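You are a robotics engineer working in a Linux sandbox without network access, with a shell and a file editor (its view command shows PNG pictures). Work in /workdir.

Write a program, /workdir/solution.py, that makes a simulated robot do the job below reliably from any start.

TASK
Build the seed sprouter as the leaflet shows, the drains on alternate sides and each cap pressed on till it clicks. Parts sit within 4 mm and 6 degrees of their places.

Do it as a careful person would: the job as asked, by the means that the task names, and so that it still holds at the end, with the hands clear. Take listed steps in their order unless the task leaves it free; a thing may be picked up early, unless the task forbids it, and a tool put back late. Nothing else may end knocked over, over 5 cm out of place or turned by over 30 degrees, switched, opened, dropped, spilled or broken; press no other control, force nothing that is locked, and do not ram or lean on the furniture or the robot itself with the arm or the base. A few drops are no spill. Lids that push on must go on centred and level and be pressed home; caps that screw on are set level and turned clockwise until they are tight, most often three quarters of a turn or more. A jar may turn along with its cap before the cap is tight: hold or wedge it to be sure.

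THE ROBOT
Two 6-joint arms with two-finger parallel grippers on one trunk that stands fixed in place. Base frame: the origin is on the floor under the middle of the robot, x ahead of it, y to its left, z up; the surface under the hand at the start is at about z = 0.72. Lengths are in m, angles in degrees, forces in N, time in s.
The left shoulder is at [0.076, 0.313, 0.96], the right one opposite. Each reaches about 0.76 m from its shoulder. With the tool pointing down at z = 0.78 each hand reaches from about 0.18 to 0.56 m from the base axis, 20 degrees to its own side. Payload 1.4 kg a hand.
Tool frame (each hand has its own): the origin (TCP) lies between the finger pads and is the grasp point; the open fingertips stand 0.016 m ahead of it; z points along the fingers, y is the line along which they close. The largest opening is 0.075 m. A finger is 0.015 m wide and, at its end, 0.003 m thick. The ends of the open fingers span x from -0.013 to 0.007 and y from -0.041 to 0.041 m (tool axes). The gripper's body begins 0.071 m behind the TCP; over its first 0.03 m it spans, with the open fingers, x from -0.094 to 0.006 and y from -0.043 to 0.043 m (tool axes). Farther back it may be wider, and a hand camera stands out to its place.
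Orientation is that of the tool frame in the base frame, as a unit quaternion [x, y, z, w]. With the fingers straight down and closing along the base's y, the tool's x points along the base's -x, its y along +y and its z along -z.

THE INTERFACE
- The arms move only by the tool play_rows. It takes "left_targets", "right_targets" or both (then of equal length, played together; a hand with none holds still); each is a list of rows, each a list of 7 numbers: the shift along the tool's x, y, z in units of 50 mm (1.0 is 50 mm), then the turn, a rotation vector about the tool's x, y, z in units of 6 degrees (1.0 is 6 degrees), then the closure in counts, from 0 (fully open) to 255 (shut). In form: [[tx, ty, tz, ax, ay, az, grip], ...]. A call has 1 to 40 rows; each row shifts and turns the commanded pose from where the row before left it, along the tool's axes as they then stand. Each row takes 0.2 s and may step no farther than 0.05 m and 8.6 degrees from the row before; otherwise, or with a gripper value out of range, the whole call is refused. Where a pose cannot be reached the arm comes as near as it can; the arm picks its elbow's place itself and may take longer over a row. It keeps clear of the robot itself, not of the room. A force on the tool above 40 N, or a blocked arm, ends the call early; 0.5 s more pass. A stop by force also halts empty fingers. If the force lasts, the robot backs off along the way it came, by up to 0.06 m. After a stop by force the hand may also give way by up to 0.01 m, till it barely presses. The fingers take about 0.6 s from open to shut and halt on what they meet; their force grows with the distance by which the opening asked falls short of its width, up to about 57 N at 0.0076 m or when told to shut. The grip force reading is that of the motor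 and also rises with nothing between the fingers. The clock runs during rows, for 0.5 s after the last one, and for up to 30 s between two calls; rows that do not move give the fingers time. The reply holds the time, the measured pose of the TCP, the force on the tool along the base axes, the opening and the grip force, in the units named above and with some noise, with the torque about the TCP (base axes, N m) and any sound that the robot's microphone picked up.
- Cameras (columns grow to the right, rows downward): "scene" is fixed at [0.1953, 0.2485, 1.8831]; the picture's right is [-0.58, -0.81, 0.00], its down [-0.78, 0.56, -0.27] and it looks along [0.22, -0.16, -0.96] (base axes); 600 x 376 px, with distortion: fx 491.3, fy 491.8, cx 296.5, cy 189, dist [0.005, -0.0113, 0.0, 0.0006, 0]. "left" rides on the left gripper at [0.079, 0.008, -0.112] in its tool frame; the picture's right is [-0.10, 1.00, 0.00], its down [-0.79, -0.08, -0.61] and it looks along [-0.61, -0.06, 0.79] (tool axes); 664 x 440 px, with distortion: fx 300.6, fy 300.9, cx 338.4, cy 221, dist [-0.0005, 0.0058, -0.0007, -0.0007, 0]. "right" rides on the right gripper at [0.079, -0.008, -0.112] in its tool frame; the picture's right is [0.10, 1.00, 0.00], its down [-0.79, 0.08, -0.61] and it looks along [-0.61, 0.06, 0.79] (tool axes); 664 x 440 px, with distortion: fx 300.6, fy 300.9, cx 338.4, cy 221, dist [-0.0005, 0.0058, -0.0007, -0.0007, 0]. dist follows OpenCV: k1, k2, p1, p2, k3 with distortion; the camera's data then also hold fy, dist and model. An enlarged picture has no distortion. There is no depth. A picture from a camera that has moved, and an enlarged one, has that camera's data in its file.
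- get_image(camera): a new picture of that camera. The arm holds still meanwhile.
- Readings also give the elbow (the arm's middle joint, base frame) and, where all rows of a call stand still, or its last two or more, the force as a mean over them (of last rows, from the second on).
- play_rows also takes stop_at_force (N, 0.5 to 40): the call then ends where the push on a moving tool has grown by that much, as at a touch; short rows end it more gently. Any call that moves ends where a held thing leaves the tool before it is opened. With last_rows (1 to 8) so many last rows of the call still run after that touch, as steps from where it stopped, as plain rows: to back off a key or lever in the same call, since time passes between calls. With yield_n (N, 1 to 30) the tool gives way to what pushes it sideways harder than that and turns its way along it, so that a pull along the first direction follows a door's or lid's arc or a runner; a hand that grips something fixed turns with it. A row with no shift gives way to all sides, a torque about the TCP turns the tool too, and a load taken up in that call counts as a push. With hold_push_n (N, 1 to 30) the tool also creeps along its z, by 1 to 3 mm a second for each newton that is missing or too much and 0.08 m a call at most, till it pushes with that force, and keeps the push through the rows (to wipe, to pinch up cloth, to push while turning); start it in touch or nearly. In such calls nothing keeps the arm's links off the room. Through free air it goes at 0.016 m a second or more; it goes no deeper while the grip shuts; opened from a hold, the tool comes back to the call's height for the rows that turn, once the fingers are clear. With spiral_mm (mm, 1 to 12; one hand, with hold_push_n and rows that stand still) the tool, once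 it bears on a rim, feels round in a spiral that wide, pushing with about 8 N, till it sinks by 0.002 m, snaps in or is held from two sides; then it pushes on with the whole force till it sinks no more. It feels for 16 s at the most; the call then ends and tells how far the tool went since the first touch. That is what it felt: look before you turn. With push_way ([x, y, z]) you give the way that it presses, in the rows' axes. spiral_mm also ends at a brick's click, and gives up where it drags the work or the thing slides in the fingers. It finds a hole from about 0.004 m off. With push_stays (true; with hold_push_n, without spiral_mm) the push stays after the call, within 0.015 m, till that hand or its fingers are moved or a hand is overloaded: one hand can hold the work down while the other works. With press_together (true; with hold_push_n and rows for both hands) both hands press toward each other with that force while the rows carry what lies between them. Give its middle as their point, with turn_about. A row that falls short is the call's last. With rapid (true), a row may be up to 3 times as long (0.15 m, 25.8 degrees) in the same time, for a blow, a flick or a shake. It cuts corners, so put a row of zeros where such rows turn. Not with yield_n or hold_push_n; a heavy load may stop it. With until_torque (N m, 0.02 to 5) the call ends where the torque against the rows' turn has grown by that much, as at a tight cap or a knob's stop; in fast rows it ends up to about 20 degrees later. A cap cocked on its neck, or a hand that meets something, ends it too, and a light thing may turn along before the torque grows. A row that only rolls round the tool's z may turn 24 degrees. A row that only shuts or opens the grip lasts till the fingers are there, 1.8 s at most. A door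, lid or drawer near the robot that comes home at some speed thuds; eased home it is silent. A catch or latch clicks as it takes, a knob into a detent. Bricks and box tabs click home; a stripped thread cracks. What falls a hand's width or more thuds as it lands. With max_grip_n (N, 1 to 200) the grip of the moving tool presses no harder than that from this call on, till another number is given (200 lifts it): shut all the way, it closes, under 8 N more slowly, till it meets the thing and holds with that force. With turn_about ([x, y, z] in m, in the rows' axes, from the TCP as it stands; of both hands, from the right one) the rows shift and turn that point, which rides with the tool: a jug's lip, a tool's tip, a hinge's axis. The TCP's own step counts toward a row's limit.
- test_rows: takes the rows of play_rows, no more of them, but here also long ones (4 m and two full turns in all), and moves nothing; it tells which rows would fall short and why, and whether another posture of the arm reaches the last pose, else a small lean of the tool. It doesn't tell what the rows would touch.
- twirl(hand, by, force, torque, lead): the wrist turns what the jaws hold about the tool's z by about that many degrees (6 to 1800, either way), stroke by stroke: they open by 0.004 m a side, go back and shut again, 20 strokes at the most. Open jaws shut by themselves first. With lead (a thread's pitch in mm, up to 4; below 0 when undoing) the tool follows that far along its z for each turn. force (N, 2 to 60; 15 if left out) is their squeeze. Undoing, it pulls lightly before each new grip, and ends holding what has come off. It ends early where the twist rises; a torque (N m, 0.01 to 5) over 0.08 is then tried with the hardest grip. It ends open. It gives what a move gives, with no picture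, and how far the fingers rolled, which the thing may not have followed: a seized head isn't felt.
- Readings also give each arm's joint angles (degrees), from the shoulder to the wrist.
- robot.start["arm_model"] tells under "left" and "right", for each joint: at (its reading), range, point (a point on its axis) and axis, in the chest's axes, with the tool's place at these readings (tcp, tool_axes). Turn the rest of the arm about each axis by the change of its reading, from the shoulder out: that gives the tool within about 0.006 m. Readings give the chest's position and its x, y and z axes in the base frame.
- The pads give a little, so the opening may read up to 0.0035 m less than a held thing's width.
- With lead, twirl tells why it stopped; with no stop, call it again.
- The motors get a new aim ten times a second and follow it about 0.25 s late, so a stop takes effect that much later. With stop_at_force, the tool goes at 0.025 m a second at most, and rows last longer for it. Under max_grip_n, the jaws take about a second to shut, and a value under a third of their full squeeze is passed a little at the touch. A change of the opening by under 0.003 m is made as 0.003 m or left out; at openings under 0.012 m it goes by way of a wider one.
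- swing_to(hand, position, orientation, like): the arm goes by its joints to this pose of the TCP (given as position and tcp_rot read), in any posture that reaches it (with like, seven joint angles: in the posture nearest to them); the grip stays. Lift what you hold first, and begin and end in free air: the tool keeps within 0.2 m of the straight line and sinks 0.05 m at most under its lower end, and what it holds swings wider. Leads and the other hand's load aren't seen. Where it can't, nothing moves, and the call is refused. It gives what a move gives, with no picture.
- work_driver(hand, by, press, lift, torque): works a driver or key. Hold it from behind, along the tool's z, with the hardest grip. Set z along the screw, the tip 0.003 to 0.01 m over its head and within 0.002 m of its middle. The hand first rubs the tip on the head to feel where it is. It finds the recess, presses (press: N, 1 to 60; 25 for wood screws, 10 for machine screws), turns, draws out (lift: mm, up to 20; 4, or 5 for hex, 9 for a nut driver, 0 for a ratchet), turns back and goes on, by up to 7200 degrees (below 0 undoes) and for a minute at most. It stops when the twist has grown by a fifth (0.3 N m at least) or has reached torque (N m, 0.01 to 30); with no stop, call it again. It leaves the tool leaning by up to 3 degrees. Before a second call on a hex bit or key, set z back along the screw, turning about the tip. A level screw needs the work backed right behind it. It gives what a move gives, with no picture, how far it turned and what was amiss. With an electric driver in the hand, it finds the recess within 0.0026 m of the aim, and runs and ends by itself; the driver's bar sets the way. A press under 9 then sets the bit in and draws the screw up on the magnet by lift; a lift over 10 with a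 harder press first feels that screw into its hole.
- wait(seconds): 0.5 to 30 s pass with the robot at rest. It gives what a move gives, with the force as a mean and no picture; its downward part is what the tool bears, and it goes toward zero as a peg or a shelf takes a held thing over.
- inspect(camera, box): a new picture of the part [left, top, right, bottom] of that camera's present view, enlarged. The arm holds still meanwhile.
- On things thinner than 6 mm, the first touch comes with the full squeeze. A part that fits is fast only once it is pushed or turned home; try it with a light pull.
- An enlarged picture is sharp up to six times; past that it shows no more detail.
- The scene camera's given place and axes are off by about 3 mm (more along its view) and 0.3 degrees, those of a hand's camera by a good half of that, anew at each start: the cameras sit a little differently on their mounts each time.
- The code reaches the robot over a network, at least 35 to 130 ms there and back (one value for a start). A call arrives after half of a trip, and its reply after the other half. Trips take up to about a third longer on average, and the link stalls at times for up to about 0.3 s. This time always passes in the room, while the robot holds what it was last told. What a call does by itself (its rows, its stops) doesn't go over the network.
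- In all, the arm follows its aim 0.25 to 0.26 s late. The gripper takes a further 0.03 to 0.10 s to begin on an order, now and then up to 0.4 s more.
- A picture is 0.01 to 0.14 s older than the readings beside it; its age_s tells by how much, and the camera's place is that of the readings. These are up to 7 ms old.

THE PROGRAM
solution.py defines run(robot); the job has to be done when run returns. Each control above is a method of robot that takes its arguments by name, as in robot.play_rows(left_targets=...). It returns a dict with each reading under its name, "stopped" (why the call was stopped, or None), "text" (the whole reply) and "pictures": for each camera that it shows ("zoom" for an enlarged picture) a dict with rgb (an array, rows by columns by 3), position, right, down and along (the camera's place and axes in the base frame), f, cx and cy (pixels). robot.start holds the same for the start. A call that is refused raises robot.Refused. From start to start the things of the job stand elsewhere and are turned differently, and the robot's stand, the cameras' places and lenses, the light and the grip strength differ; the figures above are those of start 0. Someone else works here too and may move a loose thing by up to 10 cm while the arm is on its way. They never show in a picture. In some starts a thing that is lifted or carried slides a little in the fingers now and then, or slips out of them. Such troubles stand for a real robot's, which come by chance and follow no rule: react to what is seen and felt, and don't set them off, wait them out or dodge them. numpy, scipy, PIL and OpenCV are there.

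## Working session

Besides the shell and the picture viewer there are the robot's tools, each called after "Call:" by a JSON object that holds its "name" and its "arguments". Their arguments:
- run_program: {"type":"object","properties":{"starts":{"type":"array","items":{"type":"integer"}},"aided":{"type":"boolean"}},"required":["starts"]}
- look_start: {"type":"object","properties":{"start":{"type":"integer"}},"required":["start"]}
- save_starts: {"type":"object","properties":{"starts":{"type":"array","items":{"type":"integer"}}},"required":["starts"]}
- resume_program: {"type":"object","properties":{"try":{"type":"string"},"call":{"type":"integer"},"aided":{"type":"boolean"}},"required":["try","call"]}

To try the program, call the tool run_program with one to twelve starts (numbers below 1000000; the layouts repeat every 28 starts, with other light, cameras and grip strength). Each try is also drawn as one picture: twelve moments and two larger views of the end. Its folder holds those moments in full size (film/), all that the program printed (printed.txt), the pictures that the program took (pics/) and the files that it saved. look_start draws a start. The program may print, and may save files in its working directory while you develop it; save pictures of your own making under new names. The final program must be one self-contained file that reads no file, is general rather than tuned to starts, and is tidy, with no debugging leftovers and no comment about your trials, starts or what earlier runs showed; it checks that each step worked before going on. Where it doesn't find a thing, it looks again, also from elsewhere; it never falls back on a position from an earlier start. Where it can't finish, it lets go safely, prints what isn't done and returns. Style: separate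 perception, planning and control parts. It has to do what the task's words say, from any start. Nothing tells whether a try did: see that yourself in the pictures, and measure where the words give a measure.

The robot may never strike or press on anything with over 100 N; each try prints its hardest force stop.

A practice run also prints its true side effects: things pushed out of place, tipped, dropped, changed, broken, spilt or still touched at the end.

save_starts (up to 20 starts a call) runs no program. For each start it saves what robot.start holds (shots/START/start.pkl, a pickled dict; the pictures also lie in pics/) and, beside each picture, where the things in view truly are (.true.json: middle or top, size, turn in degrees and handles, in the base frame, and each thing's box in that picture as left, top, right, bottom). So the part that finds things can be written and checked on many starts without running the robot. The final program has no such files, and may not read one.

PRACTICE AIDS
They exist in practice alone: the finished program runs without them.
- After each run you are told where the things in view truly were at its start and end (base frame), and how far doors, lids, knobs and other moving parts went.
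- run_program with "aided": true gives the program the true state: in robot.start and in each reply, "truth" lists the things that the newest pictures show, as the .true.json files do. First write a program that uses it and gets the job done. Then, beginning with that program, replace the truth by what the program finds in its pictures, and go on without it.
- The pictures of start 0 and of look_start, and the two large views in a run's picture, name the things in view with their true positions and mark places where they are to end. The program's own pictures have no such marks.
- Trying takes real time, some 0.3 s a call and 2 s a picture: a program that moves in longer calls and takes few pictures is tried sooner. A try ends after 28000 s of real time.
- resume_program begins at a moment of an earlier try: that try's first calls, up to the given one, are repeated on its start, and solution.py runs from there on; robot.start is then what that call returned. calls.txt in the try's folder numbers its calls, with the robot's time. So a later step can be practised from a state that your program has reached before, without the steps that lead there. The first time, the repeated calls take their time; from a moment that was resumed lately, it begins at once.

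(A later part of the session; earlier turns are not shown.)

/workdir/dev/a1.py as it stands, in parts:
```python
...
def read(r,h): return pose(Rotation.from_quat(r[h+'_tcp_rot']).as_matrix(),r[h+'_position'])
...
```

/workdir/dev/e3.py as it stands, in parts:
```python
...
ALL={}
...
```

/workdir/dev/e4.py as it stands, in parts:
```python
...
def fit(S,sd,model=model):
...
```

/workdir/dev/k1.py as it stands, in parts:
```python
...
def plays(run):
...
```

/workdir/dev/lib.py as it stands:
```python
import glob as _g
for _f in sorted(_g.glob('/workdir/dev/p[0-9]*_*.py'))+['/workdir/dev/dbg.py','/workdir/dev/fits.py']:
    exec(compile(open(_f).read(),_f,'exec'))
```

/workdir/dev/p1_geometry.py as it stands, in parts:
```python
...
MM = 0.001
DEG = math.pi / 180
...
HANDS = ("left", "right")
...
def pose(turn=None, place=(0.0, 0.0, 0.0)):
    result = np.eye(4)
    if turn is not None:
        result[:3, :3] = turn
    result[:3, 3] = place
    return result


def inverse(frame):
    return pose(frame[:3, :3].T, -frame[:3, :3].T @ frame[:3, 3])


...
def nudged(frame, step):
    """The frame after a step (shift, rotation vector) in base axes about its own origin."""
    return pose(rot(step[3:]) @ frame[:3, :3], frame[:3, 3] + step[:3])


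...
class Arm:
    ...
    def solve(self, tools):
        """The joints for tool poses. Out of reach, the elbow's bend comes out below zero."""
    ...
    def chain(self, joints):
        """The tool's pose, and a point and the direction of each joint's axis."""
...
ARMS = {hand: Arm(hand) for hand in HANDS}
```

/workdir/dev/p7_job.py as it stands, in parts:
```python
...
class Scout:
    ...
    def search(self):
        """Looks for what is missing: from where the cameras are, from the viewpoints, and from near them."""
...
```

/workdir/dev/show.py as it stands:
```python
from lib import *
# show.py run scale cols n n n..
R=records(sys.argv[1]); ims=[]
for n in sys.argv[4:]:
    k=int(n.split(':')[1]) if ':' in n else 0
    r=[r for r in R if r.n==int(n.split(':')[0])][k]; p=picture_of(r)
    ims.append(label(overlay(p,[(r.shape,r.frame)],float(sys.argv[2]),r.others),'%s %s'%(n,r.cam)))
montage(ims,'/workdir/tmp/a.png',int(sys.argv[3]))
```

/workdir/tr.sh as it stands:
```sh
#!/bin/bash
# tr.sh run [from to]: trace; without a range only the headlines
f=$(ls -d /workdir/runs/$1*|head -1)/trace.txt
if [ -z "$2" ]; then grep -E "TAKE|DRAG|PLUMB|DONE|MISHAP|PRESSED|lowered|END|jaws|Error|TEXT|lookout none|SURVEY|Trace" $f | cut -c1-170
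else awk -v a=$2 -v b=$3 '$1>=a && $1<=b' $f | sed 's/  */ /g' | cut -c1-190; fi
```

View /workdir/tmp/a.png

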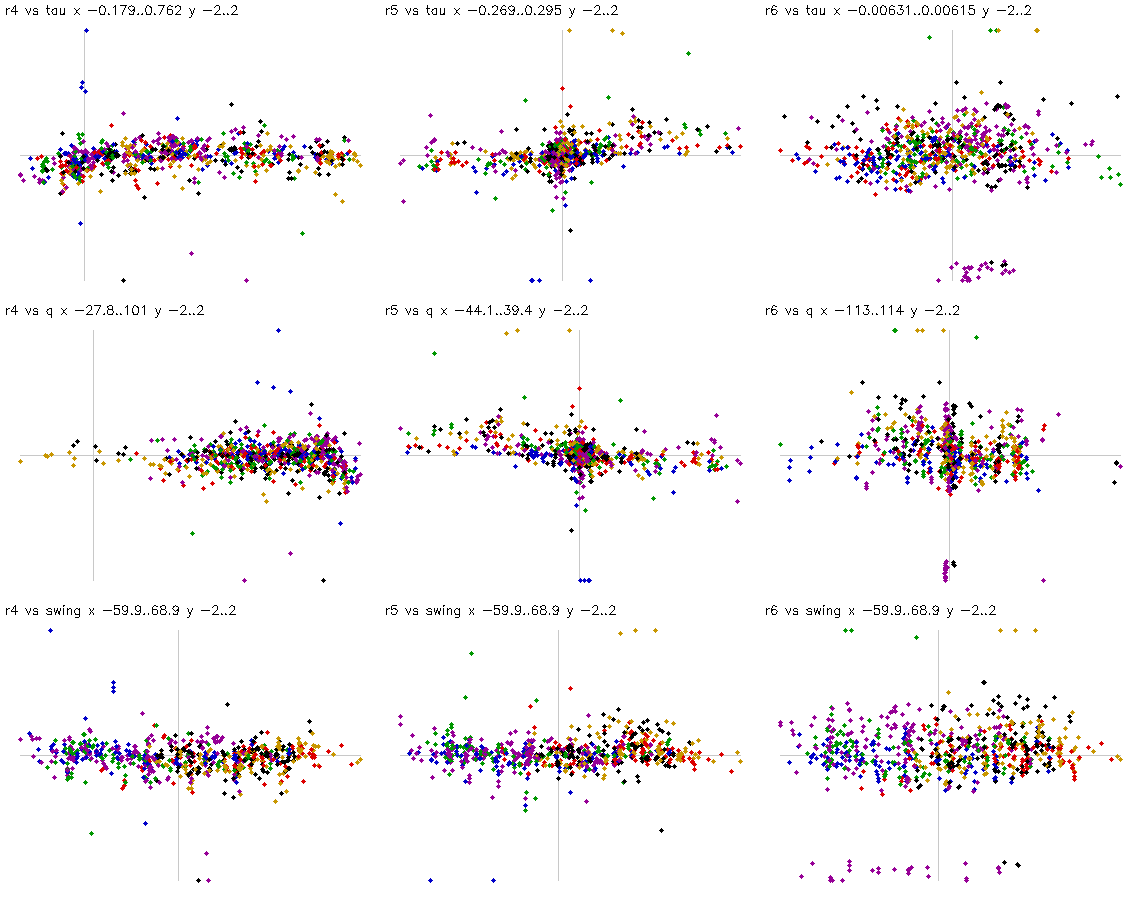

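```bash
cd /workdir
python3 - <<'EOF'
import re,glob,collections,numpy as np
H=collections.defaultdict(list)
for f in glob.glob('/workdir/runs/017_*/trace.txt'):
    if 'start12' in f: continue
    best={}
    for l in open(f):
        m=re.match(r'\s*(\d+)\s+\S+\s+fit (\w) x(\S+) (.*) n(\d+) m(\S+) (\S+) r(\S+)',l)
        if m and int(m[1])>62 and int(m[5])>=16:
            k=(m[1],m[4]); best[k]=max(best.get(k,(0,)),(float(m[6]),float(m[7]),m[2]))
    for k,v in best.items(): H[k[1],'s' if v[2]=='s' else 'h'].append(v[:2])
for k in sorted(H):
    v=np.array(H[k]); print('%-20s'%str(k),np.histogram(v[:,0],[0,.3,.4,.5,.55,.6,.65,.7,.75,.8,.85,.9,1.01])[0],'minor',np.histogram(v[:,1],[0,.3,.4,.5,.6,.7,.8,1.01])[0])
EOF
for s in 5 6 7 8 9 10 11 28 29 31; do echo "== $s"; grep MISHAP runs/017_start$s/trace.txt | cut -c1-90; done
```

```text
('divider', 'h')     [  0   0   0   0   0   1  14  39  73  64  69 105] minor [ 12   4  10  37  54  85 163]
('divider holder', 'h') [ 0  1  0  0  0  0  0  5 11 14 41 56] minor [ 8  5  5 10 34 42 24]
('divider holder', 's') [ 1  0  1  0  0  1  0  0  0  0  2 11] minor [1 3 3 5 2 0 2]
('drip dish', 'h')   [ 0  0  0  0  0  1  1  5 11 28 20 39] minor [ 1  2  4  5 17 22 54]
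('drip dish', 's')   [0 0 0 0 0 0 0 0 0 0 0 3] minor [0 0 0 0 2 1 0]
('lid', 'h')         [  0   0   0   0   0   0   0   3  10  19  57 126] minor [ 0  0 16 85 95 17  2]
('lid', 's')         [0 0 3 0 0 0 0 0 0 0 3 3] minor [3 0 0 0 5 1 0]
('seed tray', 'h')   [  3   0   4   2   1   1   4   6  30  91 319 940] minor [ 43  14  17  72 195 407 653]
('seed tray', 's')   [1 0 0 0 0 0 0 0 1 1 6 6] minor [2 0 0 0 2 5 6]
('siphon cap', 'h')  [  3  17   5   0   2   2   1   5   2  42 118 348] minor [545   0   0   0   0   0   0]
('siphon cap', 's')  [0 0 0 0 0 0 0 3 1 0 0 0] minor [4 0 0 0 0 0 0]
('vent cap', 'h')    [ 2  1  0  0  0  0  0  0  5  9 26 77] minor [120   0   0   0   0   0   0]
('vent cap', 's')    [1 1 0 0 0 0 0 0 0 1 3 0] minor [6 0 0 0 0 0 0]
('water tray', 'h')  [  1   1   0   1   1   2   2   5  22  39  73 197] minor [  5   1   6  13  41  98 180]
('water tray', 's')  [ 0  0  0  0  0  0  1  0  0  0  0 17] minor [1 0 0 0 4 5 8]
== 5
 460  530.6 MISHAP the siphon cap does not go in
 488  560.7 MISHAP the siphon cap does not go in
== 6
  94   85.7 MISHAP the seed tray does not sit right
== 7
== 8
  80   69.4 MISHAP the vent cap has been moved
== 9
 452  502.5 MISHAP the siphon cap does not go in
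== 10
 440  505.3 MISHAP the siphon cap is not where it was
== 11
 290  304.6 MISHAP the siphon cap is not where it was
 296  307.1 MISHAP the vent cap has been moved
 368  392.6 MISHAP the seed tray does not line up
 479  521.2 MISHAP the siphon cap does not go in
 576  637.9 MISHAP the siphon cap does not go in
== 28
 107   90.4 MISHAP the seed tray does not sit right
 252  251.4 MISHAP the siphon cap is not seen in the fingers as expected
 274  271.1 MISHAP the siphon cap is not seen in the fingers as expected
 307  301.8 MISHAP the siphon cap is not seen in the fingers as expected
 358  358.7 MISHAP the siphon cap is not seen in the fingers as expected
 595  641.5 MISHAP the siphon cap is not where it was
 626  677.2 MISHAP the siphon cap does not go in
== 29
 334  383.1 MISHAP the vent cap has been moved
 476  558.2 MISHAP the divider holder has been moved
 508  593.2 MISHAP the right arm was stopped: stopped in row 7 (right hand): the held thin
 641  766.5 MISHAP the vent cap is not where it was
== 31
 343  387.8 MISHAP the seed tray is not where it was
 604  736.7 MISHAP the right arm was stopped: stopped in row 6 (right hand): the held thin
```

```bash
cd /workdir && ./tr.sh 017_start28 238 256 | grep -v "loosen" | cut -c1-140; echo; ./tr.sh 017_start5 446 492 | grep -v "loosen\|fit . x.* water\|fit . x.* seed" | cut -c1-140
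```

```text
 238 242.6 fit l x1.9 seed tray n97 m0.90 0.88 r0.77 [0.0 1.1 1.8|-0.1 0.0 0.1] sd [3.9 4.0 3.2|1.2 1.1 1.1]
 239 242.6 fit r x6.1 siphon cap n29 m0.91 0.00 r0.00 [-0.2 -0.2 -0.2|-0.1 -0.1 -0.0] sd [1.2 1.2 1.6|1.1 0.9 0.8]
 239 242.6 bring to 26.0 from [-1.7 0.0 54.9|0.4 0.3 0.0]
 240 244.8 play l 6 d=28.9 g255 (420.7 7.0 101.5) F [0.8, -0.7, 1.0] o=17.7 
 241 244.8 fit l x1.6 seed tray n96 m0.91 0.00 r0.69 [0.1 0.5 0.1|-0.2 -0.0 0.1] sd [1.6 1.6 1.5|0.7 0.7 0.6]
 242 244.8 fit r x6.0 siphon cap n28 m0.90 0.00 r0.00 [-0.2 0.0 -0.1|-0.2 -0.1 -0.0] sd [1.1 0.9 1.0|1.0 0.9 0.8]
 242 244.8 bring to 16.0 from [-0.7 0.5 26.3|0.5 0.3 -0.0]
 243 246.6 play l 5 d=10.3 g255 (421.1 6.9 91.2) F [-4.6, 3.0, 0.4] o=17.7 
 244 248.3 play l 6 d=0.2 g255 (421.4 7.5 91.7) F [-2.7, 1.5, 0.9] o=17.7 
 245 248.3 fit l x1.5 seed tray n94 m0.92 0.00 r0.67 [-0.1 0.1 0.0|-0.1 0.0 0.1] sd [1.6 1.6 1.5|0.6 0.7 0.6]
 246 248.3 fit r x6.0 siphon cap n29 m0.89 0.00 r0.00 [-0.1 0.0 -0.1|-0.2 -0.2 -0.0] sd [1.1 0.8 0.9|1.0 0.9 0.8]
 246 248.3 LOWER from [0.0 0.6 16.9|0.1 0.0 -0.0] in hand (-1,-0,-698.6 y-5.6 t179.7)
 247 249.5 play l 2 d=7.0 g255 (421.6 7.0 83.8) F [0.5, 0.4, 0.6] o=17.7 
 248 250.4 play l 2 d=7.0 g255 (421.6 7.2 77.7) F [-0.5, 0.0, 3.3] o=17.7 
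 249 251.4 play l 2 d=3.3 g255 (421.8 7.2 76.1) F [0.8, -0.8, 4.0] o=17.7 
 249 251.4 lowered [0.7 0.3 1.2|-0.1 -0.1 -0.0] lag 1.5
 250 251.4 fit l x1.3 seed tray n88 m0.92 0.00 r0.64 [-0.1 0.5 -0.3|-0.1 -0.1 0.1] sd [1.2 1.2 1.2|0.5 0.6 0.5]
 251 251.4 fit r x6.1 siphon cap n28 m0.40 0.00 r0.00 [-0.1 0.0 0.0|-0.2 -0.0 -0.0] sd [1.1 0.8 0.9|1.0 0.8 0.8]
 251 251.4 fit r x6.1 siphon cap n19 m0.35 0.00 r0.00 [0.1 -0.0 -1.0|5.7 -0.0 0.0] sd [1.1 4.6 4.3|7.1 1.0 1.0]
 252 251.4 fit r x6.0 siphon cap n28 m0.41 0.00 r0.00 [-0.1 -0.1 -0.0|-0.1 -0.0 -0.0] sd [1.1 0.8 0.9|1.0 0.8 0.8]
 252 251.4 fit r x6.0 siphon cap n25 m0.34 0.00 r0.00 [-0.1 0.0 -0.3|5.1 0.0 -0.0] sd [1.5 11.4 10.6|17.7 1.6 1.6]
 252 251.4 MISHAP the siphon cap is not seen in the fingers as expected
 253 253.7 play l 7 d=56.4 g255 (422.5 7.1 126.1) F [-0.3, -0.6, -1.1] o=17.7 
 253 253.7 INSTALL siphon cap on (412,47,38.9 y-89.9 t0.1)
 254 256.2 play r 9 d=227.7 g255 (299.4 -337.8 274.0) F [-2.1, 0.9, -2.2] o=0.0 
 255 256.2 fit l x3.7 siphon cap n37 m0.96 0.00 r0.00 [0.0 0.0 0.0|0.1 -0.2 -0.0] sd [0.7 4.6 4.3|7.1 0.9 0.9]
 255 256.2 lookout [-295. -149. 228.]
 256 259.6 play r 9 d=229.1 g255 (250.6 -115.0 255.5) F [0.3, 1.6, 1.3] o=0.0 

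 446 518.7 play l 6 d=28.8 g255 (464.5 65.4 179.8) F [-0.4, -0.6, 2.1] o=17.8 
 447 520.5 play l 6 d=3.9 g255 (461.9 67.4 175.8) F [1.5, -1.0, 1.1] o=17.8 
 449 520.5 fit r x6.0 siphon cap n32 m0.94 0.00 r0.00 [0.6 0.0 -0.3|0.1 -0.1 0.0] sd [1.1 1.2 0.9|0.8 1.1 0.9]
 449 520.5 bring to 16.0 from [-0.8 -0.0 25.7|-0.1 -0.2 -0.0]
 450 522.5 play l 5 d=9.8 g255 (463.0 66.5 166.7) F [0.1, -0.6, 1.8] o=17.8 
 451 524.3 play l 6 d=1.4 g255 (462.5 68.3 166.1) F [-0.2, -0.3, 0.7] o=17.8 
 453 524.3 fit r x6.0 siphon cap n29 m0.98 0.00 r0.00 [0.3 0.0 -0.0|0.1 0.1 0.0] sd [1.0 1.1 0.9|0.8 1.1 0.9]
 453 524.3 bring to 16.0 from [0.1 0.9 16.5|0.0 -0.2 0.0]
 454 526.5 play l 6 d=1.1 g255 (462.5 67.6 165.4) F [-0.8, 1.2, 0.9] o=17.8 
 456 526.5 fit r x6.0 siphon cap n30 m0.94 0.00 r0.00 [0.4 0.1 0.0|0.1 0.0 0.0] sd [0.9 1.1 0.9|0.7 1.0 0.9]
 456 526.5 LOWER from [0.1 0.7 15.9|-0.1 0.2 0.0] in hand (10,0,-700.5 y-14.5 t135.3)
 457 528.0 play l 2 d=7.0 g255 (464.4 67.1 159.8) F [0.9, -0.5, 3.4] o=17.8 
 458 529.0 play l 2 d=7.0 g255 (466.2 65.7 158.5) F [-6.1, 1.2, 10.9] o=17.8 
 458 529.0 lowered [4.1 -1.8 8.7|-0.7 -1.1 0.0] lag 6.8
 460 530.6 play l 4 d=23.4 g255 (466.8 65.2 171.4) F [0.0, 0.6, -1.6] o=17.8 
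 460 530.6 MISHAP the siphon cap does not go in
 461 532.6 play l 7 d=55.0 g255 (467.1 65.3 227.2) F [0.4, -0.4, -2.4] o=17.8 
 461 532.6 INSTALL siphon cap on (461,102,108.9 y-90.0 t0.3)
 462 535.5 play r 11 d=248.1 g255 (302.9 -339.2 274.6) F [2.2, 0.2, 1.6] o=0.0 
 463 536.4 play l 2 d=23.4 g255 (463.3 67.0 205.4) F [-2.5, 2.0, -0.3] o=17.8 
 464 536.4 fit l x4.1 siphon cap n57 m0.85 0.00 r0.00 [-0.5 0.1 0.1|0.3 0.3 -0.0] sd [1.9 0.7 1.8|1.0 2.9 0.8]
 464 536.4 fit l x4.1 siphon cap n58 m0.74 0.00 r0.00 [-0.4 0.4 -1.5|2.9 10.1 -0.1] sd [4.9 1.4 4.6|2.2 7.4 1.0]
 464 536.4 lookout [-177. -279. 228.]
 465 540.6 play r 11 d=247.6 g255 (400.3 -130.8 330.6) F [0.1, -1.1, 0.1] o=0.0 
 466 540.6 bring to 55.0 from [-0.5 0.0 56.2|-0.0 0.2 0.0]
 468 540.6 fit r x6.0 siphon cap n32 m0.99 0.00 r0.00 [-0.2 -0.0 0.1|0.1 0.2 -0.0] sd [1.6 1.3 1.1|0.9 1.7 0.9]
 468 540.6 bring to 26.0 from [-2.0 1.6 55.9|0.1 0.6 -0.0]
 469 543.2 play l 7 d=30.1 g255 (464.3 65.4 176.2) F [0.6, 0.1, 0.6] o=17.8 
 470 545.0 play l 6 d=1.5 g255 (466.2 64.5 175.1) F [-0.3, -0.5, 1.5] o=17.8 
 472 545.0 fit r x6.0 siphon cap n31 m0.95 0.00 r0.00 [0.3 0.2 -0.2|-0.0 -0.3 0.0] sd [1.1 1.1 0.9|0.8 1.5 0.9]
 472 545.0 bring to 16.0 from [1.6 -0.0 25.5|-0.2 -0.1 -0.0]
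 473 547.0 play l 5 d=9.7 g255 (463.9 65.2 165.5) F [0.9, 0.1, 1.3] o=17.8 
 474 548.8 play l 6 d=1.4 g255 (465.8 65.2 167.6) F [0.2, 0.2, 2.2] o=17.8 
 476 548.8 fit r x6.0 siphon cap n31 m0.93 0.00 r0.00 [0.1 0.0 -0.2|0.1 0.1 0.0] sd [1.0 1.1 0.9|0.8 1.5 0.9]
 476 548.8 bring to 16.0 from [0.5 -0.4 17.8|0.1 -0.0 -0.0]
 477 550.9 play l 6 d=1.9 g255 (464.6 66.0 163.9) F [-1.7, 0.8, 1.3] o=17.8 
 478 552.8 play l 6 d=2.1 g255 (466.2 66.2 165.5) F [0.6, -0.3, -0.6] o=17.8 
 480 552.8 fit r x6.0 siphon cap n30 m0.89 0.00 r0.00 [0.1 -0.0 -0.1|0.2 0.3 0.0] sd [0.9 1.1 0.9|0.8 1.4 0.9]
 480 552.8 bring to 16.0 from [0.9 0.2 15.1|-0.3 -0.2 -0.0]
 481 555.0 play l 6 d=1.3 g255 (464.7 65.9 166.5) F [0.1, -0.3, 1.0] o=17.8 
 482 556.8 play l 6 d=1.0 g255 (464.9 64.7 167.0) F [-0.3, 0.2, 1.7] o=17.8 
 484 556.8 fit r x6.1 siphon cap n31 m0.95 0.00 r0.00 [-0.1 -0.1 -0.4|0.2 0.1 0.0] sd [0.9 1.1 0.9|0.8 1.3 0.9]
 484 556.8 LOWER from [0.3 0.2 17.1|-0.0 0.1 0.0] in hand (11,0,-700.7 y-14.3 t134.9)
 485 558.1 play l 2 d=7.0 g255 (465.4 65.4 160.1) F [-0.1, -0.3, 1.9] o=17.8 
 486 559.1 play l 2 d=7.0 g255 (468.8 63.6 159.2) F [-6.6, 2.2, 11.7] o=17.8 
 486 559.1 lowered [4.3 -1.0 9.2|-0.5 -0.7 0.0] lag 6.1
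 488 560.7 play l 4 d=22.6 g255 (470.3 63.3 172.8) F [-0.2, -0.7, -1.5] o=17.8 
 488 560.7 MISHAP the siphon cap does not go in
 489 562.7 play l 7 d=55.0 g255 (469.8 63.1 226.8) F [-0.7, 0.2, -1.5] o=17.8 
 489 562.7 INSTALL siphon cap on (462,102,108.9 y-89.8 t0.4)
 490 565.6 play r 11 d=247.2 g255 (303.3 -339.6 274.7) F [2.5, -0.1, 1.1] o=0.0 
 491 566.6 play l 2 d=22.9 g255 (463.8 66.5 207.4) F [-0.3, 0.1, 1.5] o=17.8 
 492 566.6 fit l x4.1 siphon cap n57 m0.85 0.00 r0.00 [-0.2 0.0 0.1|0.1 0.1 -0.0] sd [1.9 0.7 1.8|1.0 3.0 0.8]
 492 566.6 fit l x4.1 siphon cap n57 m0.77 0.00 r0.00 [1.7 -0.2 -1.9|2.4 9.2 -0.0] sd [4.9 1.4 4.6|2.1 7.5 1.0]
 492 566.6 lookout [-177. -279. 228.]
```

```bash
cd /workdir/dev && rm -f ../tmp/a.png && python3 show.py 017_start28 0.68 3 243 251 252 273 274 358 2>&1 | tail -1
```

```text
IndexError: list index out of range
```

```bash
cd /workdir/dev && rm -f ../tmp/a.png && python3 show.py 017_start28 0.68 3 246 250 251 && cp ../tmp/a.png ../tmp/b.png && python3 show.py 017_start5 0.68 3 455 456 459 464 464:1 484 && python3 -c "
import cv2,numpy as np
cv2.imwrite('/workdir/tmp/a.png',np.vstack([cv2.imread('/workdir/tmp/b.png'),cv2.imread('/workdir/tmp/a.png')]))"; cd ..;  ./tr.sh 017_start5 493 530 | grep -v "loosen\|fit . x.* water\|fit . x.* seed" | cut -c1-140 | grep -A14 LOWER; for x in "9 452" "11 479" "11 576" "28 626"; do set -- $x; ./tr.sh 017_start$1 $(($2-6)) $2 | grep -v "loosen\|bring" | cut -c1-130; done
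```

```text
 510 583.3 LOWER from [0.0 0.0 16.4|-0.0 0.0 -0.0] in hand (10,0,-700.5 y-14.2 t134.9)
 511 584.7 play l 2 d=7.0 g255 (465.4 62.3 159.4) F [-1.0, 0.1, 4.3] o=17.8 
 512 585.7 play l 2 d=7.0 g255 (465.1 62.8 151.0) F [-2.6, 1.8, 0.9] o=17.8 
 513 586.7 play l 2 d=2.0 g255 (465.6 62.6 150.6) F [-2.5, 2.1, 2.6] o=17.8 
 514 587.7 play l 2 d=2.0 g255 (465.8 62.3 149.7) F [-4.5, 1.6, 7.7] o=17.8 
 514 587.7 lowered [1.0 -1.0 -0.0|-0.3 -0.2 0.0] lag 1.5
 516 589.3 play l 4 d=21.2 g255 (465.2 62.4 148.5) F [-4.0, 0.6, 11.1] o=17.8 
 516 589.3 pushed 6.0 F [-4. 0.6 11.1] drift [-1.2 -0.2 -1.6|0.2 0.4 0.0]
 517 590.5 play l 3 d=14.7 g255 (464.5 62.6 147.0) F [-5.1, 1.9, 16.6] o=17.8 
 517 590.5 pushed 9.5 F [-5.1 1.9 16.6] drift [-1.9 -0.0 -1.5|0.2 0.6 0.0]
 518 591.8 play l 3 d=14.5 g255 (462.4 63.2 144.7) F [-2.7, 1.3, 18.8] o=17.8 
 518 591.8 TEXT heard: snap
 518 591.8 pushed 13.0 F [-2.7 1.3 18.8] drift [-4.0 0.6 -2.3|0.7 1.2 0.1]
 519 594.0 play l 8 d=49.4 g255 (467.3 62.0 148.6) F [-8.5, 3.7, 9.4] o=17.8 
 519 594.0 pushed 0.0 F [-8.5 3.7 9.4] drift [0.9 -0.6 3.9|0.0 -0.4 0.3]
 446 498.5 fit l x1.3 seed tray n145 m0.81 0.79 r0.59 [-0.1 0.0 0.1|0.2 0.1 0.1] sd [1.1 1.2 1.1|0.5 0.5 0.5]
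 446 498.5 fit l x1.3 seed tray n145 m0.81 0.79 r0.60 [-0.1 0.0 0.1|0.2 0.1 0.1] sd [4.4 4.4 1.1|0.5 0.5 2.9]
 447 498.5 fit r x6.0 siphon cap n38 m0.95 0.00 r0.00 [0.2 0.3 -0.2|0.2 0.1 0.0] sd [1.1 1.2 1.0|1.0 0.8 0.8]
 447 498.5 LOWER from [0.4 0.1 16.8|0.0 -0.0 -0.0] in hand (11,0,-700.7 y30.0 t135.2)
 448 499.8 play l 2 d=7.0 g255 (418.6 -77.3 162.2) F [-0.9, -0.6, 1.0] o=17.6 
 449 500.8 play l 2 d=7.0 g255 (419.9 -79.8 161.1) F [-2.2, 2.2, 9.3] o=17.6 
 449 500.8 lowered [1.9 -3.0 8.9|-1.2 -0.0 -0.0] lag 5.9
 450 500.8 fit l x1.2 seed tray n151 m0.79 0.00 r0.60 [1.7 -2.2 -0.8|0.8 0.2 0.5] sd [1.2 1.2 1.2|0.5 0.5 0.5]
 450 500.8 fit l x1.2 seed tray n151 m0.80 0.00 r0.63 [1.8 -2.6 -1.0|0.9 0.0 0.5] sd [4.4 4.4 1.2|0.5 0.5 2.9]
 451 500.8 fit r x6.0 siphon cap n24 m0.53 0.00 r0.00 [0.4 0.3 0.3|0.1 -0.0 -0.0] sd [1.1 1.2 1.1|0.9 0.8 0.9]
 451 500.8 fit r x6.0 siphon cap n19 m0.89 0.00 r0.00 [1.6 -2.1 0.5|-0.2 -0.3 0.0] sd [2.6 4.2 4.4|6.2 3.6 1.0]
 452 502.5 play l 4 d=22.4 g255 (421.1 -81.7 173.5) F [0.0, 0.1, -3.0] o=17.6 
 452 502.5 MISHAP the siphon cap does not go in
 473 517.4 fit l x1.3 seed tray n124 m0.90 0.93 r0.63 [0.3 0.1 -0.0|-0.1 -0.1 0.2] sd [1.5 1.5 1.4|0.6 0.6 0.6]
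 474 517.4 fit r x6.0 siphon cap n36 m0.97 0.00 r0.00 [-0.5 -0.2 -0.4|0.2 0.1 -0.0] sd [0.8 1.0 0.8|0.9 0.9 0.8]
 474 517.4 LOWER from [0.2 0.4 16.1|0.1 0.3 -0.0] in hand (7,-0,-698.9 y-30.4 t149.8)
 475 518.6 play l 2 d=7.0 g255 (418.0 13.0 158.5) F [-0.3, -0.2, 2.4] o=17.3 
 476 519.6 play l 2 d=7.0 g255 (419.2 10.8 156.7) F [-1.0, 1.8, 11.4] o=17.3 
 476 519.6 lowered [1.6 -2.2 7.7|-0.6 -0.3 -0.0] lag 5.6
 477 519.6 fit l x1.3 seed tray n127 m0.85 0.00 r0.61 [0.7 -1.9 -1.5|0.2 0.2 -0.0] sd [1.2 1.2 1.2|0.5 0.5 0.5]
 477 519.6 fit l x1.3 seed tray n127 m0.85 0.00 r0.61 [0.7 -1.9 -1.5|0.2 0.2 -0.0] sd [4.4 4.4 1.2|0.5 0.5 2.9]
 478 519.6 fit r x6.0 siphon cap n17 m0.24 0.00 r0.00 [-0.0 -0.1 -0.1|0.0 -0.0 -0.0] sd [0.8 0.9 0.8|0.9 0.9 0.8]
 478 519.6 fit r x6.0 siphon cap n16 m0.64 0.00 r0.00 [1.3 -1.2 0.1|0.4 0.4 0.0] sd [3.4 3.3 4.3|5.0 5.2 1.0]
 479 521.2 play l 4 d=22.0 g255 (419.9 9.6 171.1) F [0.3, -0.3, -1.2] o=17.3 
 479 521.2 MISHAP the siphon cap does not go in
 570 634.1 fit l x1.3 water tray n137 m0.88 0.75 r0.80 [-0.2 0.1 0.1|-0.0 -0.0 0.1] sd [0.8 0.8 0.7|0.4 0.4 0.4]
 570 634.1 fit l x1.3 water tray n137 m0.88 0.76 r0.80 [-0.3 0.1 0.1|-0.0 -0.0 0.1] sd [4.3 4.3 0.8|0.4 0.4 2.9]
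 571 634.1 fit r x6.0 siphon cap n30 m0.96 0.00 r0.00 [0.2 -0.1 -0.0|0.1 -0.0 -0.0] sd [0.6 0.9 0.7|0.8 1.0 0.8]
 571 634.1 LOWER from [0.6 -0.3 15.9|0.1 0.2 -0.0] in hand (11,0,-701.3 y-14.9 t141.9)
 572 635.3 play l 2 d=7.0 g255 (418.5 73.0 192.7) F [0.6, -0.1, 4.3] o=17.3 
 573 636.3 play l 2 d=7.0 g255 (420.1 74.1 190.8) F [-3.5, 0.7, 13.1] o=17.3 
 573 636.3 lowered [3.9 0.3 8.2|0.7 -1.1 0.0] lag 6.3
 574 636.3 fit l x1.3 water tray n134 m0.88 0.00 r0.80 [1.6 0.3 -1.6|-0.1 0.2 0.0] sd [1.3 1.3 1.2|0.5 0.5 0.5]
 575 636.3 fit r x6.0 siphon cap n29 m0.82 0.00 r0.00 [0.6 -0.1 -0.0|-0.1 0.2 -0.1] sd [0.7 0.9 0.7|0.8 1.0 0.9]
 575 636.3 fit r x6.0 siphon cap n29 m0.94 0.00 r0.00 [0.2 -0.1 -0.2|-1.1 3.9 0.0] sd [4.5 1.7 4.3|2.2 6.8 1.0]
 576 637.9 play l 4 d=22.6 g255 (420.6 73.9 203.5) F [-0.3, 1.3, -1.4] o=17.3 
 576 637.9 MISHAP the siphon cap does not go in
 620 673.3 play l 6 d=1.2 g255 (420.6 9.4 163.9) F [0.3, -0.1, 1.7] o=17.4 
 621 673.3 fit l x1.3 seed tray n124 m0.84 0.60 r0.58 [-0.1 0.2 0.2|-0.2 -0.0 -0.1] sd [1.2 1.2 1.2|0.5 0.5 0.5]
 621 673.3 fit l x1.3 seed tray n124 m0.84 0.60 r0.58 [-0.1 0.2 0.2|-0.2 -0.0 -0.1] sd [4.4 4.4 1.2|0.5 0.5 2.9]
 622 673.3 fit r x6.0 siphon cap n34 m0.75 0.00 r0.00 [0.0 0.1 -0.1|0.3 0.3 0.0] sd [0.8 1.0 0.8|0.9 0.9 0.8]
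 622 673.3 fit r x6.0 siphon cap n31 m0.81 0.00 r0.00 [-0.2 0.2 -0.1|2.3 2.3 -0.0] sd [3.3 3.4 4.3|5.1 5.1 1.0]
 622 673.3 LOWER from [0.2 -0.4 15.6|0.2 0.0 0.0] in hand (8,-0,-700.9 y74.6 t149.7)
 623 674.6 play l 2 d=7.0 g255 (421.0 8.8 158.4) F [-1.1, 0.2, 5.2] o=17.4 
 624 675.6 play l 2 d=7.0 g255 (421.9 7.9 157.0) F [-2.9, 2.5, 12.9] o=17.4 
 624 675.6 lowered [1.9 -2.0 8.4|-0.5 -0.6 0.0] lag 6.9
 625 675.6 fit l x1.3 seed tray n127 m0.75 0.90 r0.59 [0.2 -0.5 -1.9|0.0 0.2 0.0] sd [1.2 1.2 1.2|0.5 0.5 0.5]
 625 675.6 fit l x1.3 seed tray n127 m0.75 0.90 r0.59 [0.2 -0.5 -1.9|0.0 0.2 0.0] sd [4.4 4.4 1.2|0.5 0.5 2.9]
 626 677.2 play l 4 d=22.7 g255 (422.7 7.6 169.6) F [0.3, -0.2, -1.1] o=17.4 
 626 677.2 MISHAP the siphon cap does not go in
```

View /workdir/tmp/a.png

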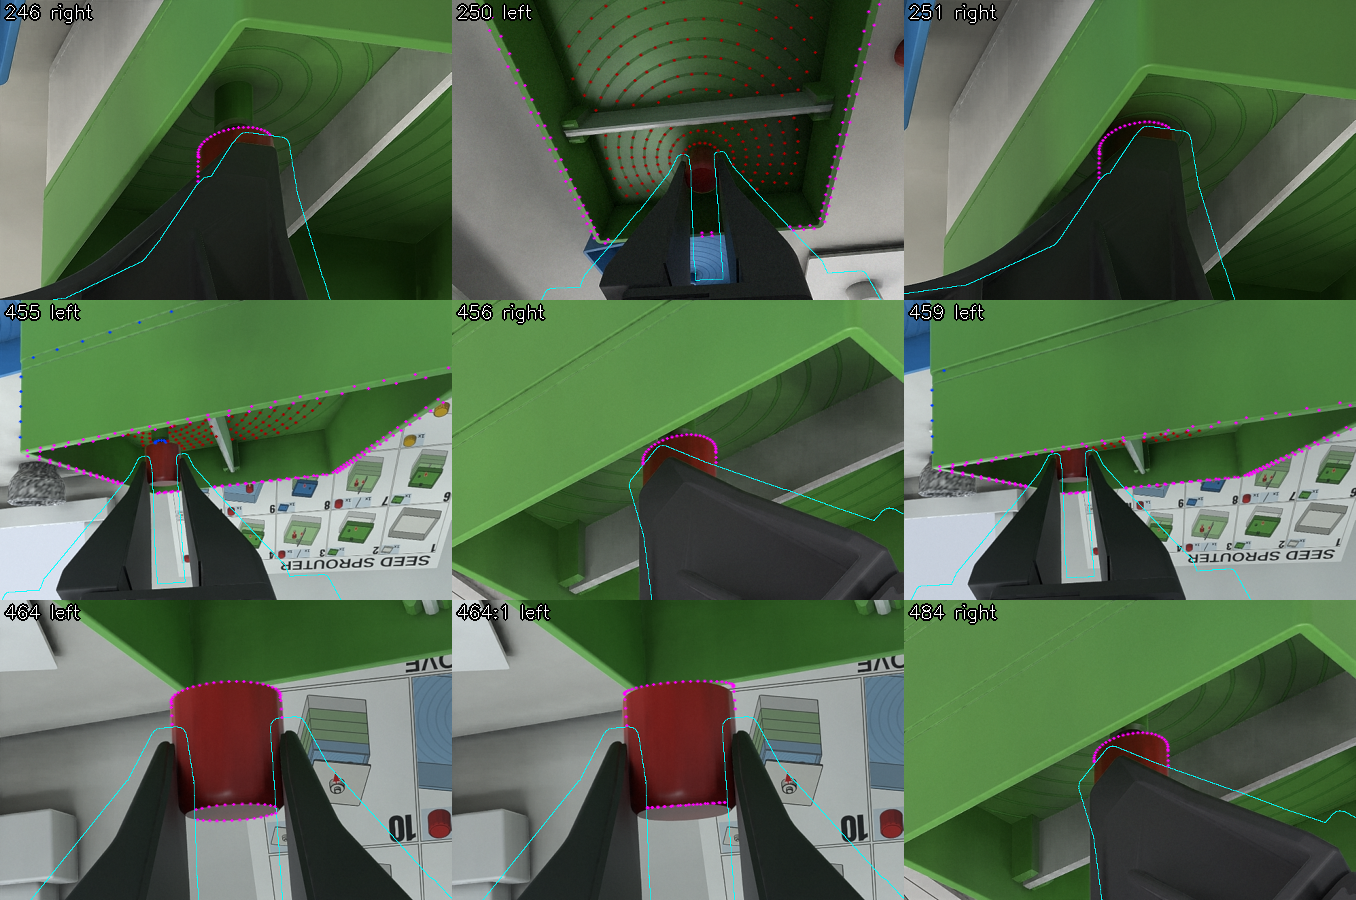

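```bash
cd /workdir && cat > dev/c1.py <<'EOF'
import re,glob,sys,math,numpy as np
np.set_printoptions(precision=1,suppress=True)
vec=lambda l:np.array([float(x) for x in re.search(r'\[([^\]]*)\]',l)[1].replace('|',' ').replace(',',' ').split()])
rows=[]
for f in sorted(glob.glob('/workdir/runs/%s*/trace.txt'%sys.argv[1])):
    L=open(f).read().split('\n'); kind=None
    for i,l in enumerate(L):
        if 'INSTALL' in l: kind=l.split('INSTALL ')[1][:4]; yaw=float(re.search(r' y(\S+) t',l)[1])
        if 'TAKE' in l and 'RELAY' in l: kind=None
        if 'LOWER' in l and kind in ('siph','vent'):
            lean=180-float(re.search(r't(\S+)\)',l)[1]); a=vec(l); F=[];P=[]
            for m in L[i+1:]:
                if 'play' in m: F.append(vec(m)[2]); h=m.split()[3]; P.append([float(x) for x in re.search(r'\(([^)]*)\)',m)[1].split()])
                if 'lowered' in m: b=vec(m); break
            o=np.array(P[0][:2])-(60,300 if h=='l' else -300); o/=np.linalg.norm(o); R=np.array([o,[-o[1],o[0]]])
            rows.append((lean,'%s %s %s lean %2.0f yaw %3.0f before %s after %s z %.1f F %s %s'%(f.split('start')[1][:2],kind,h,lean,yaw,R@a[:2],R@b[:2],b[2],F,'FAIL' if b[2]>4 else '')))
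for r in sorted(rows): print(r[1].replace('np.float64',''))
EOF
python3 dev/c1.py 017 | tr -d '()' | sed 's/  */ /g'
```

```text
29 siph l lean 0 yaw -91 before [ 0.5 -0.4] after [ 0.1 -0.5] z 1.1 F [-0.2, 1.3, 3.4] 
11 siph l lean 0 yaw 91 before [0.7 0.1] after [-0.2 -0.1] z 0.4 F [1.6, -0.1, 8.2] 
28 siph l lean 0 yaw -90 before [-0.1 0.1] after [0.2 0.4] z 1.1 F [0.9, 0.9, 4.3] 
28 siph l lean 0 yaw -90 before [-0.4 0.5] after [0.1 0.6] z 1.2 F [1.8, 0.6, 3.4] 
28 siph l lean 0 yaw -90 before [ 0.5 -0.8] after [0.1 0. ] z -0.6 F [2.8, 4.9] 
28 siph l lean 0 yaw -90 before [-0.1 0.3] after [0.5 0.2] z 0.5 F [-0.3, -1.1, 3.4, 6.6] 
28 siph l lean 0 yaw -90 before [-0.4 0.5] after [0.4 0.7] z 1.2 F [0.6, 3.3, 4.0] 
5/ siph l lean 0 yaw 90 before [ 0.3 -0.3] after [0.1 0.4] z 1.3 F [1.6, 2.6, 5.8] 
28 siph l lean 0 yaw 90 before [-0.2 -0.2] after [ 0.2 -0.8] z 1.0 F [1.5, 1.1, 4.3, 5.2] 
28 siph l lean 0 yaw -90 before [-1.2 0.4] after [-0.3 0.2] z 0.3 F [0.2, 1.6, 5.4] 
10 siph r lean 0 yaw -90 before [-0.4 0.3] after [-0.1 -0.2] z 0.3 F [1.0, 1.1, 7.9, 9.9] 
10 siph l lean 10 yaw 90 before [ 0.4 -0.4] after [-0.4 -0.3] z 1.4 F [0.7, 4.2, 6.4] 
11 siph l lean 10 yaw -90 before [-0.3 0.5] after [-1.1 -0.1] z 1.2 F [0.9, 0.8, 7.6] 
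5/ siph l lean 10 yaw -90 before [-0.6 0.1] after [-0.3 -1. ] z 1.3 F [0.8, 2.4, 6.4] 
9/ siph l lean 10 yaw 90 before [-0.3 0.5] after [-0.4 0.5] z 0.7 F [1.2, 1.1, 6.2] 
31 siph l lean 10 yaw -90 before [-0.6 0.1] after [-0.7 -0.2] z 1.1 F [1.3, 1.4, 5.0] 
31 siph l lean 10 yaw 90 before [ 0.1 -0.3] after [-0.8 0.3] z 1.0 F [2.0, 0.7, 7.4] 
7/ siph l lean 10 yaw -91 before [ 0.4 -0. ] after [-0.5 -0.3] z 0.5 F [0.8, 1.0, 3.4, 7.3] 
8/ siph l lean 11 yaw -90 before [ 0.3 -0.8] after [ 0.3 -0.6] z 1.1 F [1.2, 4.9, 2.8] 
11 vent l lean 20 yaw 1 before [0.4 0. ] after [0.4 1.4] z 1.2 F [1.2, 7.0] 
28 siph l lean 20 yaw 90 before [-0. -0.7] after [ 0.2 -0.3] z 0.4 F [1.6, 4.1, 4.3, 10.0] 
7/ siph l lean 20 yaw 89 before [ 0.2 -0.1] after [ 1. -0.6] z 0.9 F [0.8, 0.6, 5.0] 
7/ siph l lean 20 yaw -91 before [-0.3 0.5] after [-0.2 -0.1] z 0.4 F [2.7, 1.0, 3.5] 
29 siph l lean 20 yaw 90 before [ 0.4 -0. ] after [-0. -0.1] z 1.1 F [1.4, 1.4, 5.5] 
6/ siph l lean 20 yaw -90 before [0.2 0.2] after [-0.2 0.6] z 1.1 F [0.9, 1.1, 4.2] 
9/ siph l lean 20 yaw -90 before [0.3 0.4] after [-0.1 -1.4] z 0.2 F [1.3, 0.3, 5.8, 9.6] 
28 vent l lean 20 yaw -0 before [0.4 0.1] after [0.6 0.4] z 1.6 F [1.7, 4.8] 
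29 vent l lean 20 yaw -1 before [ 0.1 -0.1] after [-0. -0.5] z 1.3 F [0.1, 0.2, 7.5] 
8/ vent l lean 20 yaw 90 before [ 0. -0.5] after [ 0.4 -0.2] z 1.2 F [4.4, 5.7] 
29 siph l lean 30 yaw -90 before [-0.1 -0.3] after [1.5 0.2] z 0.6 F [1.5, 1.2, 2.8, 8.1] 
8/ siph l lean 30 yaw 90 before [-0.7 -0. ] after [0.6 0.7] z 1.0 F [0.7, 1.1, 5.3] 
10 vent l lean 30 yaw 90 before [-0.9 0.6] after [0.4 0.4] z 1.6 F [0.8, 5.7] 
5/ vent l lean 30 yaw 92 before [ 0.5 -0.2] after [2. 0.5] z 0.6 F [1.4, 5.8] 
6/ vent l lean 30 yaw 90 before [ 0.2 -0.3] after [ 1.2 -0.1] z 1.1 F [1.7, 3.1, 7.4] 
8/ siph l lean 30 yaw -90 before [-0.5 -0.3] after [0.4 0.5] z 0.9 F [1.2, 1.8, 5.6] 
31 siph l lean 30 yaw -90 before [-0.4 0.3] after [0. 0.] z 0.6 F [1.6, 1.6, 6.6] 
6/ siph l lean 30 yaw 90 before [0. 0.3] after [0.3 0.1] z 0.5 F [1.6, 1.6, 4.4, 6.5] 
11 siph l lean 30 yaw -89 before [-0.1 0.4] after [ 2.6 -0.7] z 7.7 F [2.4, 11.4] FAIL
11 siph l lean 30 yaw -89 before [ 0. -0.2] after [ 0.8 -0.2] z 0.7 F [1.4, 1.8, 7.8] 
28 siph l lean 30 yaw -90 before [ 0.4 -0.2] after [ 2.7 -0.4] z 8.4 F [5.2, 12.9] FAIL
31 vent l lean 30 yaw -0 before [ 0.4 -0.3] after [0.7 0.2] z 0.9 F [1.6, 6.8] 
10 siph l lean 30 yaw -90 before [-0.7 0.7] after [0.5 0.5] z 1.2 F [1.8, 1.6, 3.8] 
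28 siph l lean 33 yaw -90 before [-0.2 -0.1] after [ 0.5 -0.2] z 0.0 F [0.6, 1.6, 4.5, 8.3] 
7/ siph l lean 38 yaw 89 before [-0.6 0.1] after [ 1.4 -0.3] z 0.8 F [1.7, 0.7, 3.6] 
11 siph l lean 38 yaw 92 before [0.7 0.1] after [3.1 2.3] z 8.2 F [4.3, 13.1] FAIL
9/ vent l lean 38 yaw 91 before [ 0.4 -0.2] after [ 1.3 -1.1] z 1.6 F [-1.0, 4.9] 
9/ siph l lean 38 yaw 91 before [-0.3 0. ] after [ 0.2 -0.5] z 0.1 F [1.3, 2.3, 1.8, 6.7] 
6/ siph l lean 39 yaw -90 before [0.5 0.2] after [0.9 1.1] z 1.1 F [1.3, 1.5, 5.9] 
11 siph l lean 44 yaw 92 before [-0.3 0.5] after [0.5 0.9] z 0.8 F [3.4, 1.3, 6.9] 
31 siph l lean 45 yaw 90 before [0.4 0.4] after [2. 0.7] z 0.5 F [1.1, 1.7, 3.0, 5.5] 
5/ siph l lean 45 yaw -90 before [-0.3 0.7] after [4.5 0.5] z 8.7 F [3.4, 10.9] FAIL
9/ siph l lean 45 yaw -90 before [0.2 0.4] after [ 3.5 -0.7] z 8.9 F [1.0, 9.3] FAIL
9/ siph l lean 45 yaw -90 before [1.6 0.1] after [ 0.9 -0.1] z 0.4 F [1.2, 1.2, 4.8] 
5/ siph l lean 45 yaw -90 before [0. 0.] after [ 1.4 -0.4] z -0.0 F [4.3, 0.9, 2.6, 7.7] 
5/ siph l lean 45 yaw -90 before [0.2 0.3] after [4.2 1.3] z 9.2 F [1.9, 11.7] FAIL
10 siph l lean 45 yaw 90 before [0.4 1.2] after [1. 1.7] z 1.2 F [4.6, 0.8, 3.8] 
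29 siph l lean 45 yaw 90 before [ 0.7 -0.2] after [ 0.5 -0. ] z 0.9 F [1.4, 1.7, 4.6] 
5/ siph l lean 49 yaw 91 before [0.2 0.4] after [0.7 0.4] z 0.7 F [1.3, 1.9, 3.7] 
7/ vent l lean 50 yaw 89 before [-0.1 0. ] after [ 0.6 -0.3] z 1.5 F [0.8, 2.8] 
6/ siph l lean 52 yaw 90 before [ 0.7 -0.1] after [1.3 0.2] z 1.0 F [1.3, 1.6, 3.1] 
8/ siph l lean 52 yaw 90 before [0.2 0.2] after [0.6 0.8] z 0.9 F [0.9, 1.9, 3.7] 
```

```bash
cd /workdir/dev && cat > e6.py <<'EOF'
from e4 import *
from k1 import plays
def model2(d,x):
    arm=ARMS[d['hand']]; B=pose(None,arm.base)
    return arm.chain(arm.solve(B@nudged(pose(),x[12:18])@inverse(B)@d['read'])+x[:6])[0]@nudged(pose(),x[6:12])
sd=np.r_[[8*DEG]*6,[2*MM]*3,[.25*DEG]*3,[50*MM]*3,[.6*DEG]*3]
for k in [('12','right'),('6','left'),('5','right'),('28','right'),('4','left')]:
    for m in (model,model2):
        x,res=fit(ALL[k],sd,m); E=np.array([r[0] for r in res])
        print(k,m.__name__,'j',x[:6]/DEG,'m',x[6:9]/MM,'base',x[12:15]/MM,x[15:]/DEG,'res',np.median(np.abs(E[:,:3]),0)*1.48/MM,'chi %.2f'%np.median([r[1] for r in res]))
for run in ('017_start12','017_start6'):
    P=plays(run)
    for h in HANDS:
        d=np.array([ARMS[h].solve(p[3])-p[6][[0,1,3,4,5,6]]*[1,1,1,1,1,1] for p in P if p[1]==h]); print(run,h,np.median(d,0)/DEG,d.std(0)/DEG)
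EOF
python3 e6.py; python3 - <<'EOF'
import re,glob,numpy as np
F=[];last=''
for f in glob.glob('/workdir/runs/017_*/trace.txt'):
    if 'start12' in f: continue
    inb=False
    for l in open(f):
        if 'bring to' in l: inb=True
        elif 'play' in l and inb: F.append(float(re.search(r'F \[(.*?)\]',l)[1].split(',')[2]))
        elif 'play' not in l: inb=False
print(np.histogram(F,[-9,-4,-3,-2,-1,0,1,2,3,4,5,6,7,8,20]))
EOF
```

```text
('12', 'right') model j [-0.3  0.1  0.4  9.5 -2.3 -1.8] m [ 1.6  0.4 -3. ] base [40.2 -5.9 -6. ] [-0.4  0.2 -0. ] res [2.6 1.6 0.9] chi 1.80
('12', 'right') model2 j [-0.   1.2 -0.3 10.3 -1.9 -1.6] m [ 0.2 -0.9 -7.9] base [ 40.3  -6.9 -13.5] [-0.2 -0.9 -0. ] res [2.1 2.  1.2] chi 1.83
('6', 'left') model j [-0.   0.7  0.3 -5.7  0.1  0.2] m [-0.5 -1.7 -2.3] base [-22.    0.9   0.5] [ 0.1 -0.8 -0. ] res [1.4 1.1 0.5] chi 1.00
('6', 'left') model2 j [-0.   0.8  0.5 -5.8  0.   0.2] m [-0.5 -1.9 -2.1] base [-21.2   1.    0.3] [ 0.1 -1.  -0. ] res [1.5 1.2 0.5] chi 1.03
('5', 'right') model j [ 0.   1.3  0.1  3.8 -0.9  1.5] m [ 0.1  1.2 -0.2] base [18.  -4.7 -2.8] [-0.2 -1.1  0. ] res [0.7 1.3 0.3] chi 1.10
('5', 'right') model2 j [-0.   1.3  0.2  3.8 -0.8  1.5] m [ 0.1  1.3 -0.2] base [18.3 -5.  -2.4] [-0.3 -1.2 -0. ] res [0.7 1.5 0.3] chi 1.09
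('28', 'right') model j [ 0.5  1.1 -0.4  4.1  1.7  1. ] m [ 1.2  2.1 -1.2] base [15.3  2.5 -5.1] [-0.1 -0.9  0. ] res [0.8 1.3 0.7] chi 0.89
('28', 'right') model2 j [ 0.4  1.2 -0.5  4.2  1.8  1. ] m [ 1.3  2.1 -1.1] base [15.3  2.8 -4.8] [-0. -1.  0.] res [0.6 1.3 0.7] chi 0.93
('4', 'left') model j [ 0.3  0.5  0.1 -4.   1.9  1.9] m [ 0.9 -1.3 -1.2] base [-15.9   1.8   0.8] [ 0.3 -0.8  0. ] res [0.6 1.  0.3] chi 0.74
('4', 'left') model2 j [ 0.4  0.6  0.2 -4.   1.9  2. ] m [ 1.1 -1.3 -1.2] base [-15.3   1.5   0.6] [ 0.3 -0.9  0. ] res [0.6 0.9 0.3] chi 0.70
017_start12 left [  1.4  -0.  -13.7  13.8 -89.6  -5.8] [35.1  0.1  0.1  0.1 11.5 29.4]
017_start12 right [  0.   -0.  -13.7  13.8 -90.   -0. ] [0.  0.1 0.1 0.1 0.1 0.1]
017_start6 left [-61.8  -0.  -13.7  13.8 -91.  -11.2] [45.2  0.1  0.1  0.1 31.3 53.8]
017_start6 right [ -0.   -0.  -13.8  13.8 -90.   -0. ] [0.  0.1 0.1 0.1 0.1 0.1]
(array([  0,   0,   2,  23, 162, 429, 282,  23,   0,   0,   0,   0,   2,
         8]), array([-9, -4, -3, -2, -1,  0,  1,  2,  3,  4,  5,  6,  7,  8, 20]))
```

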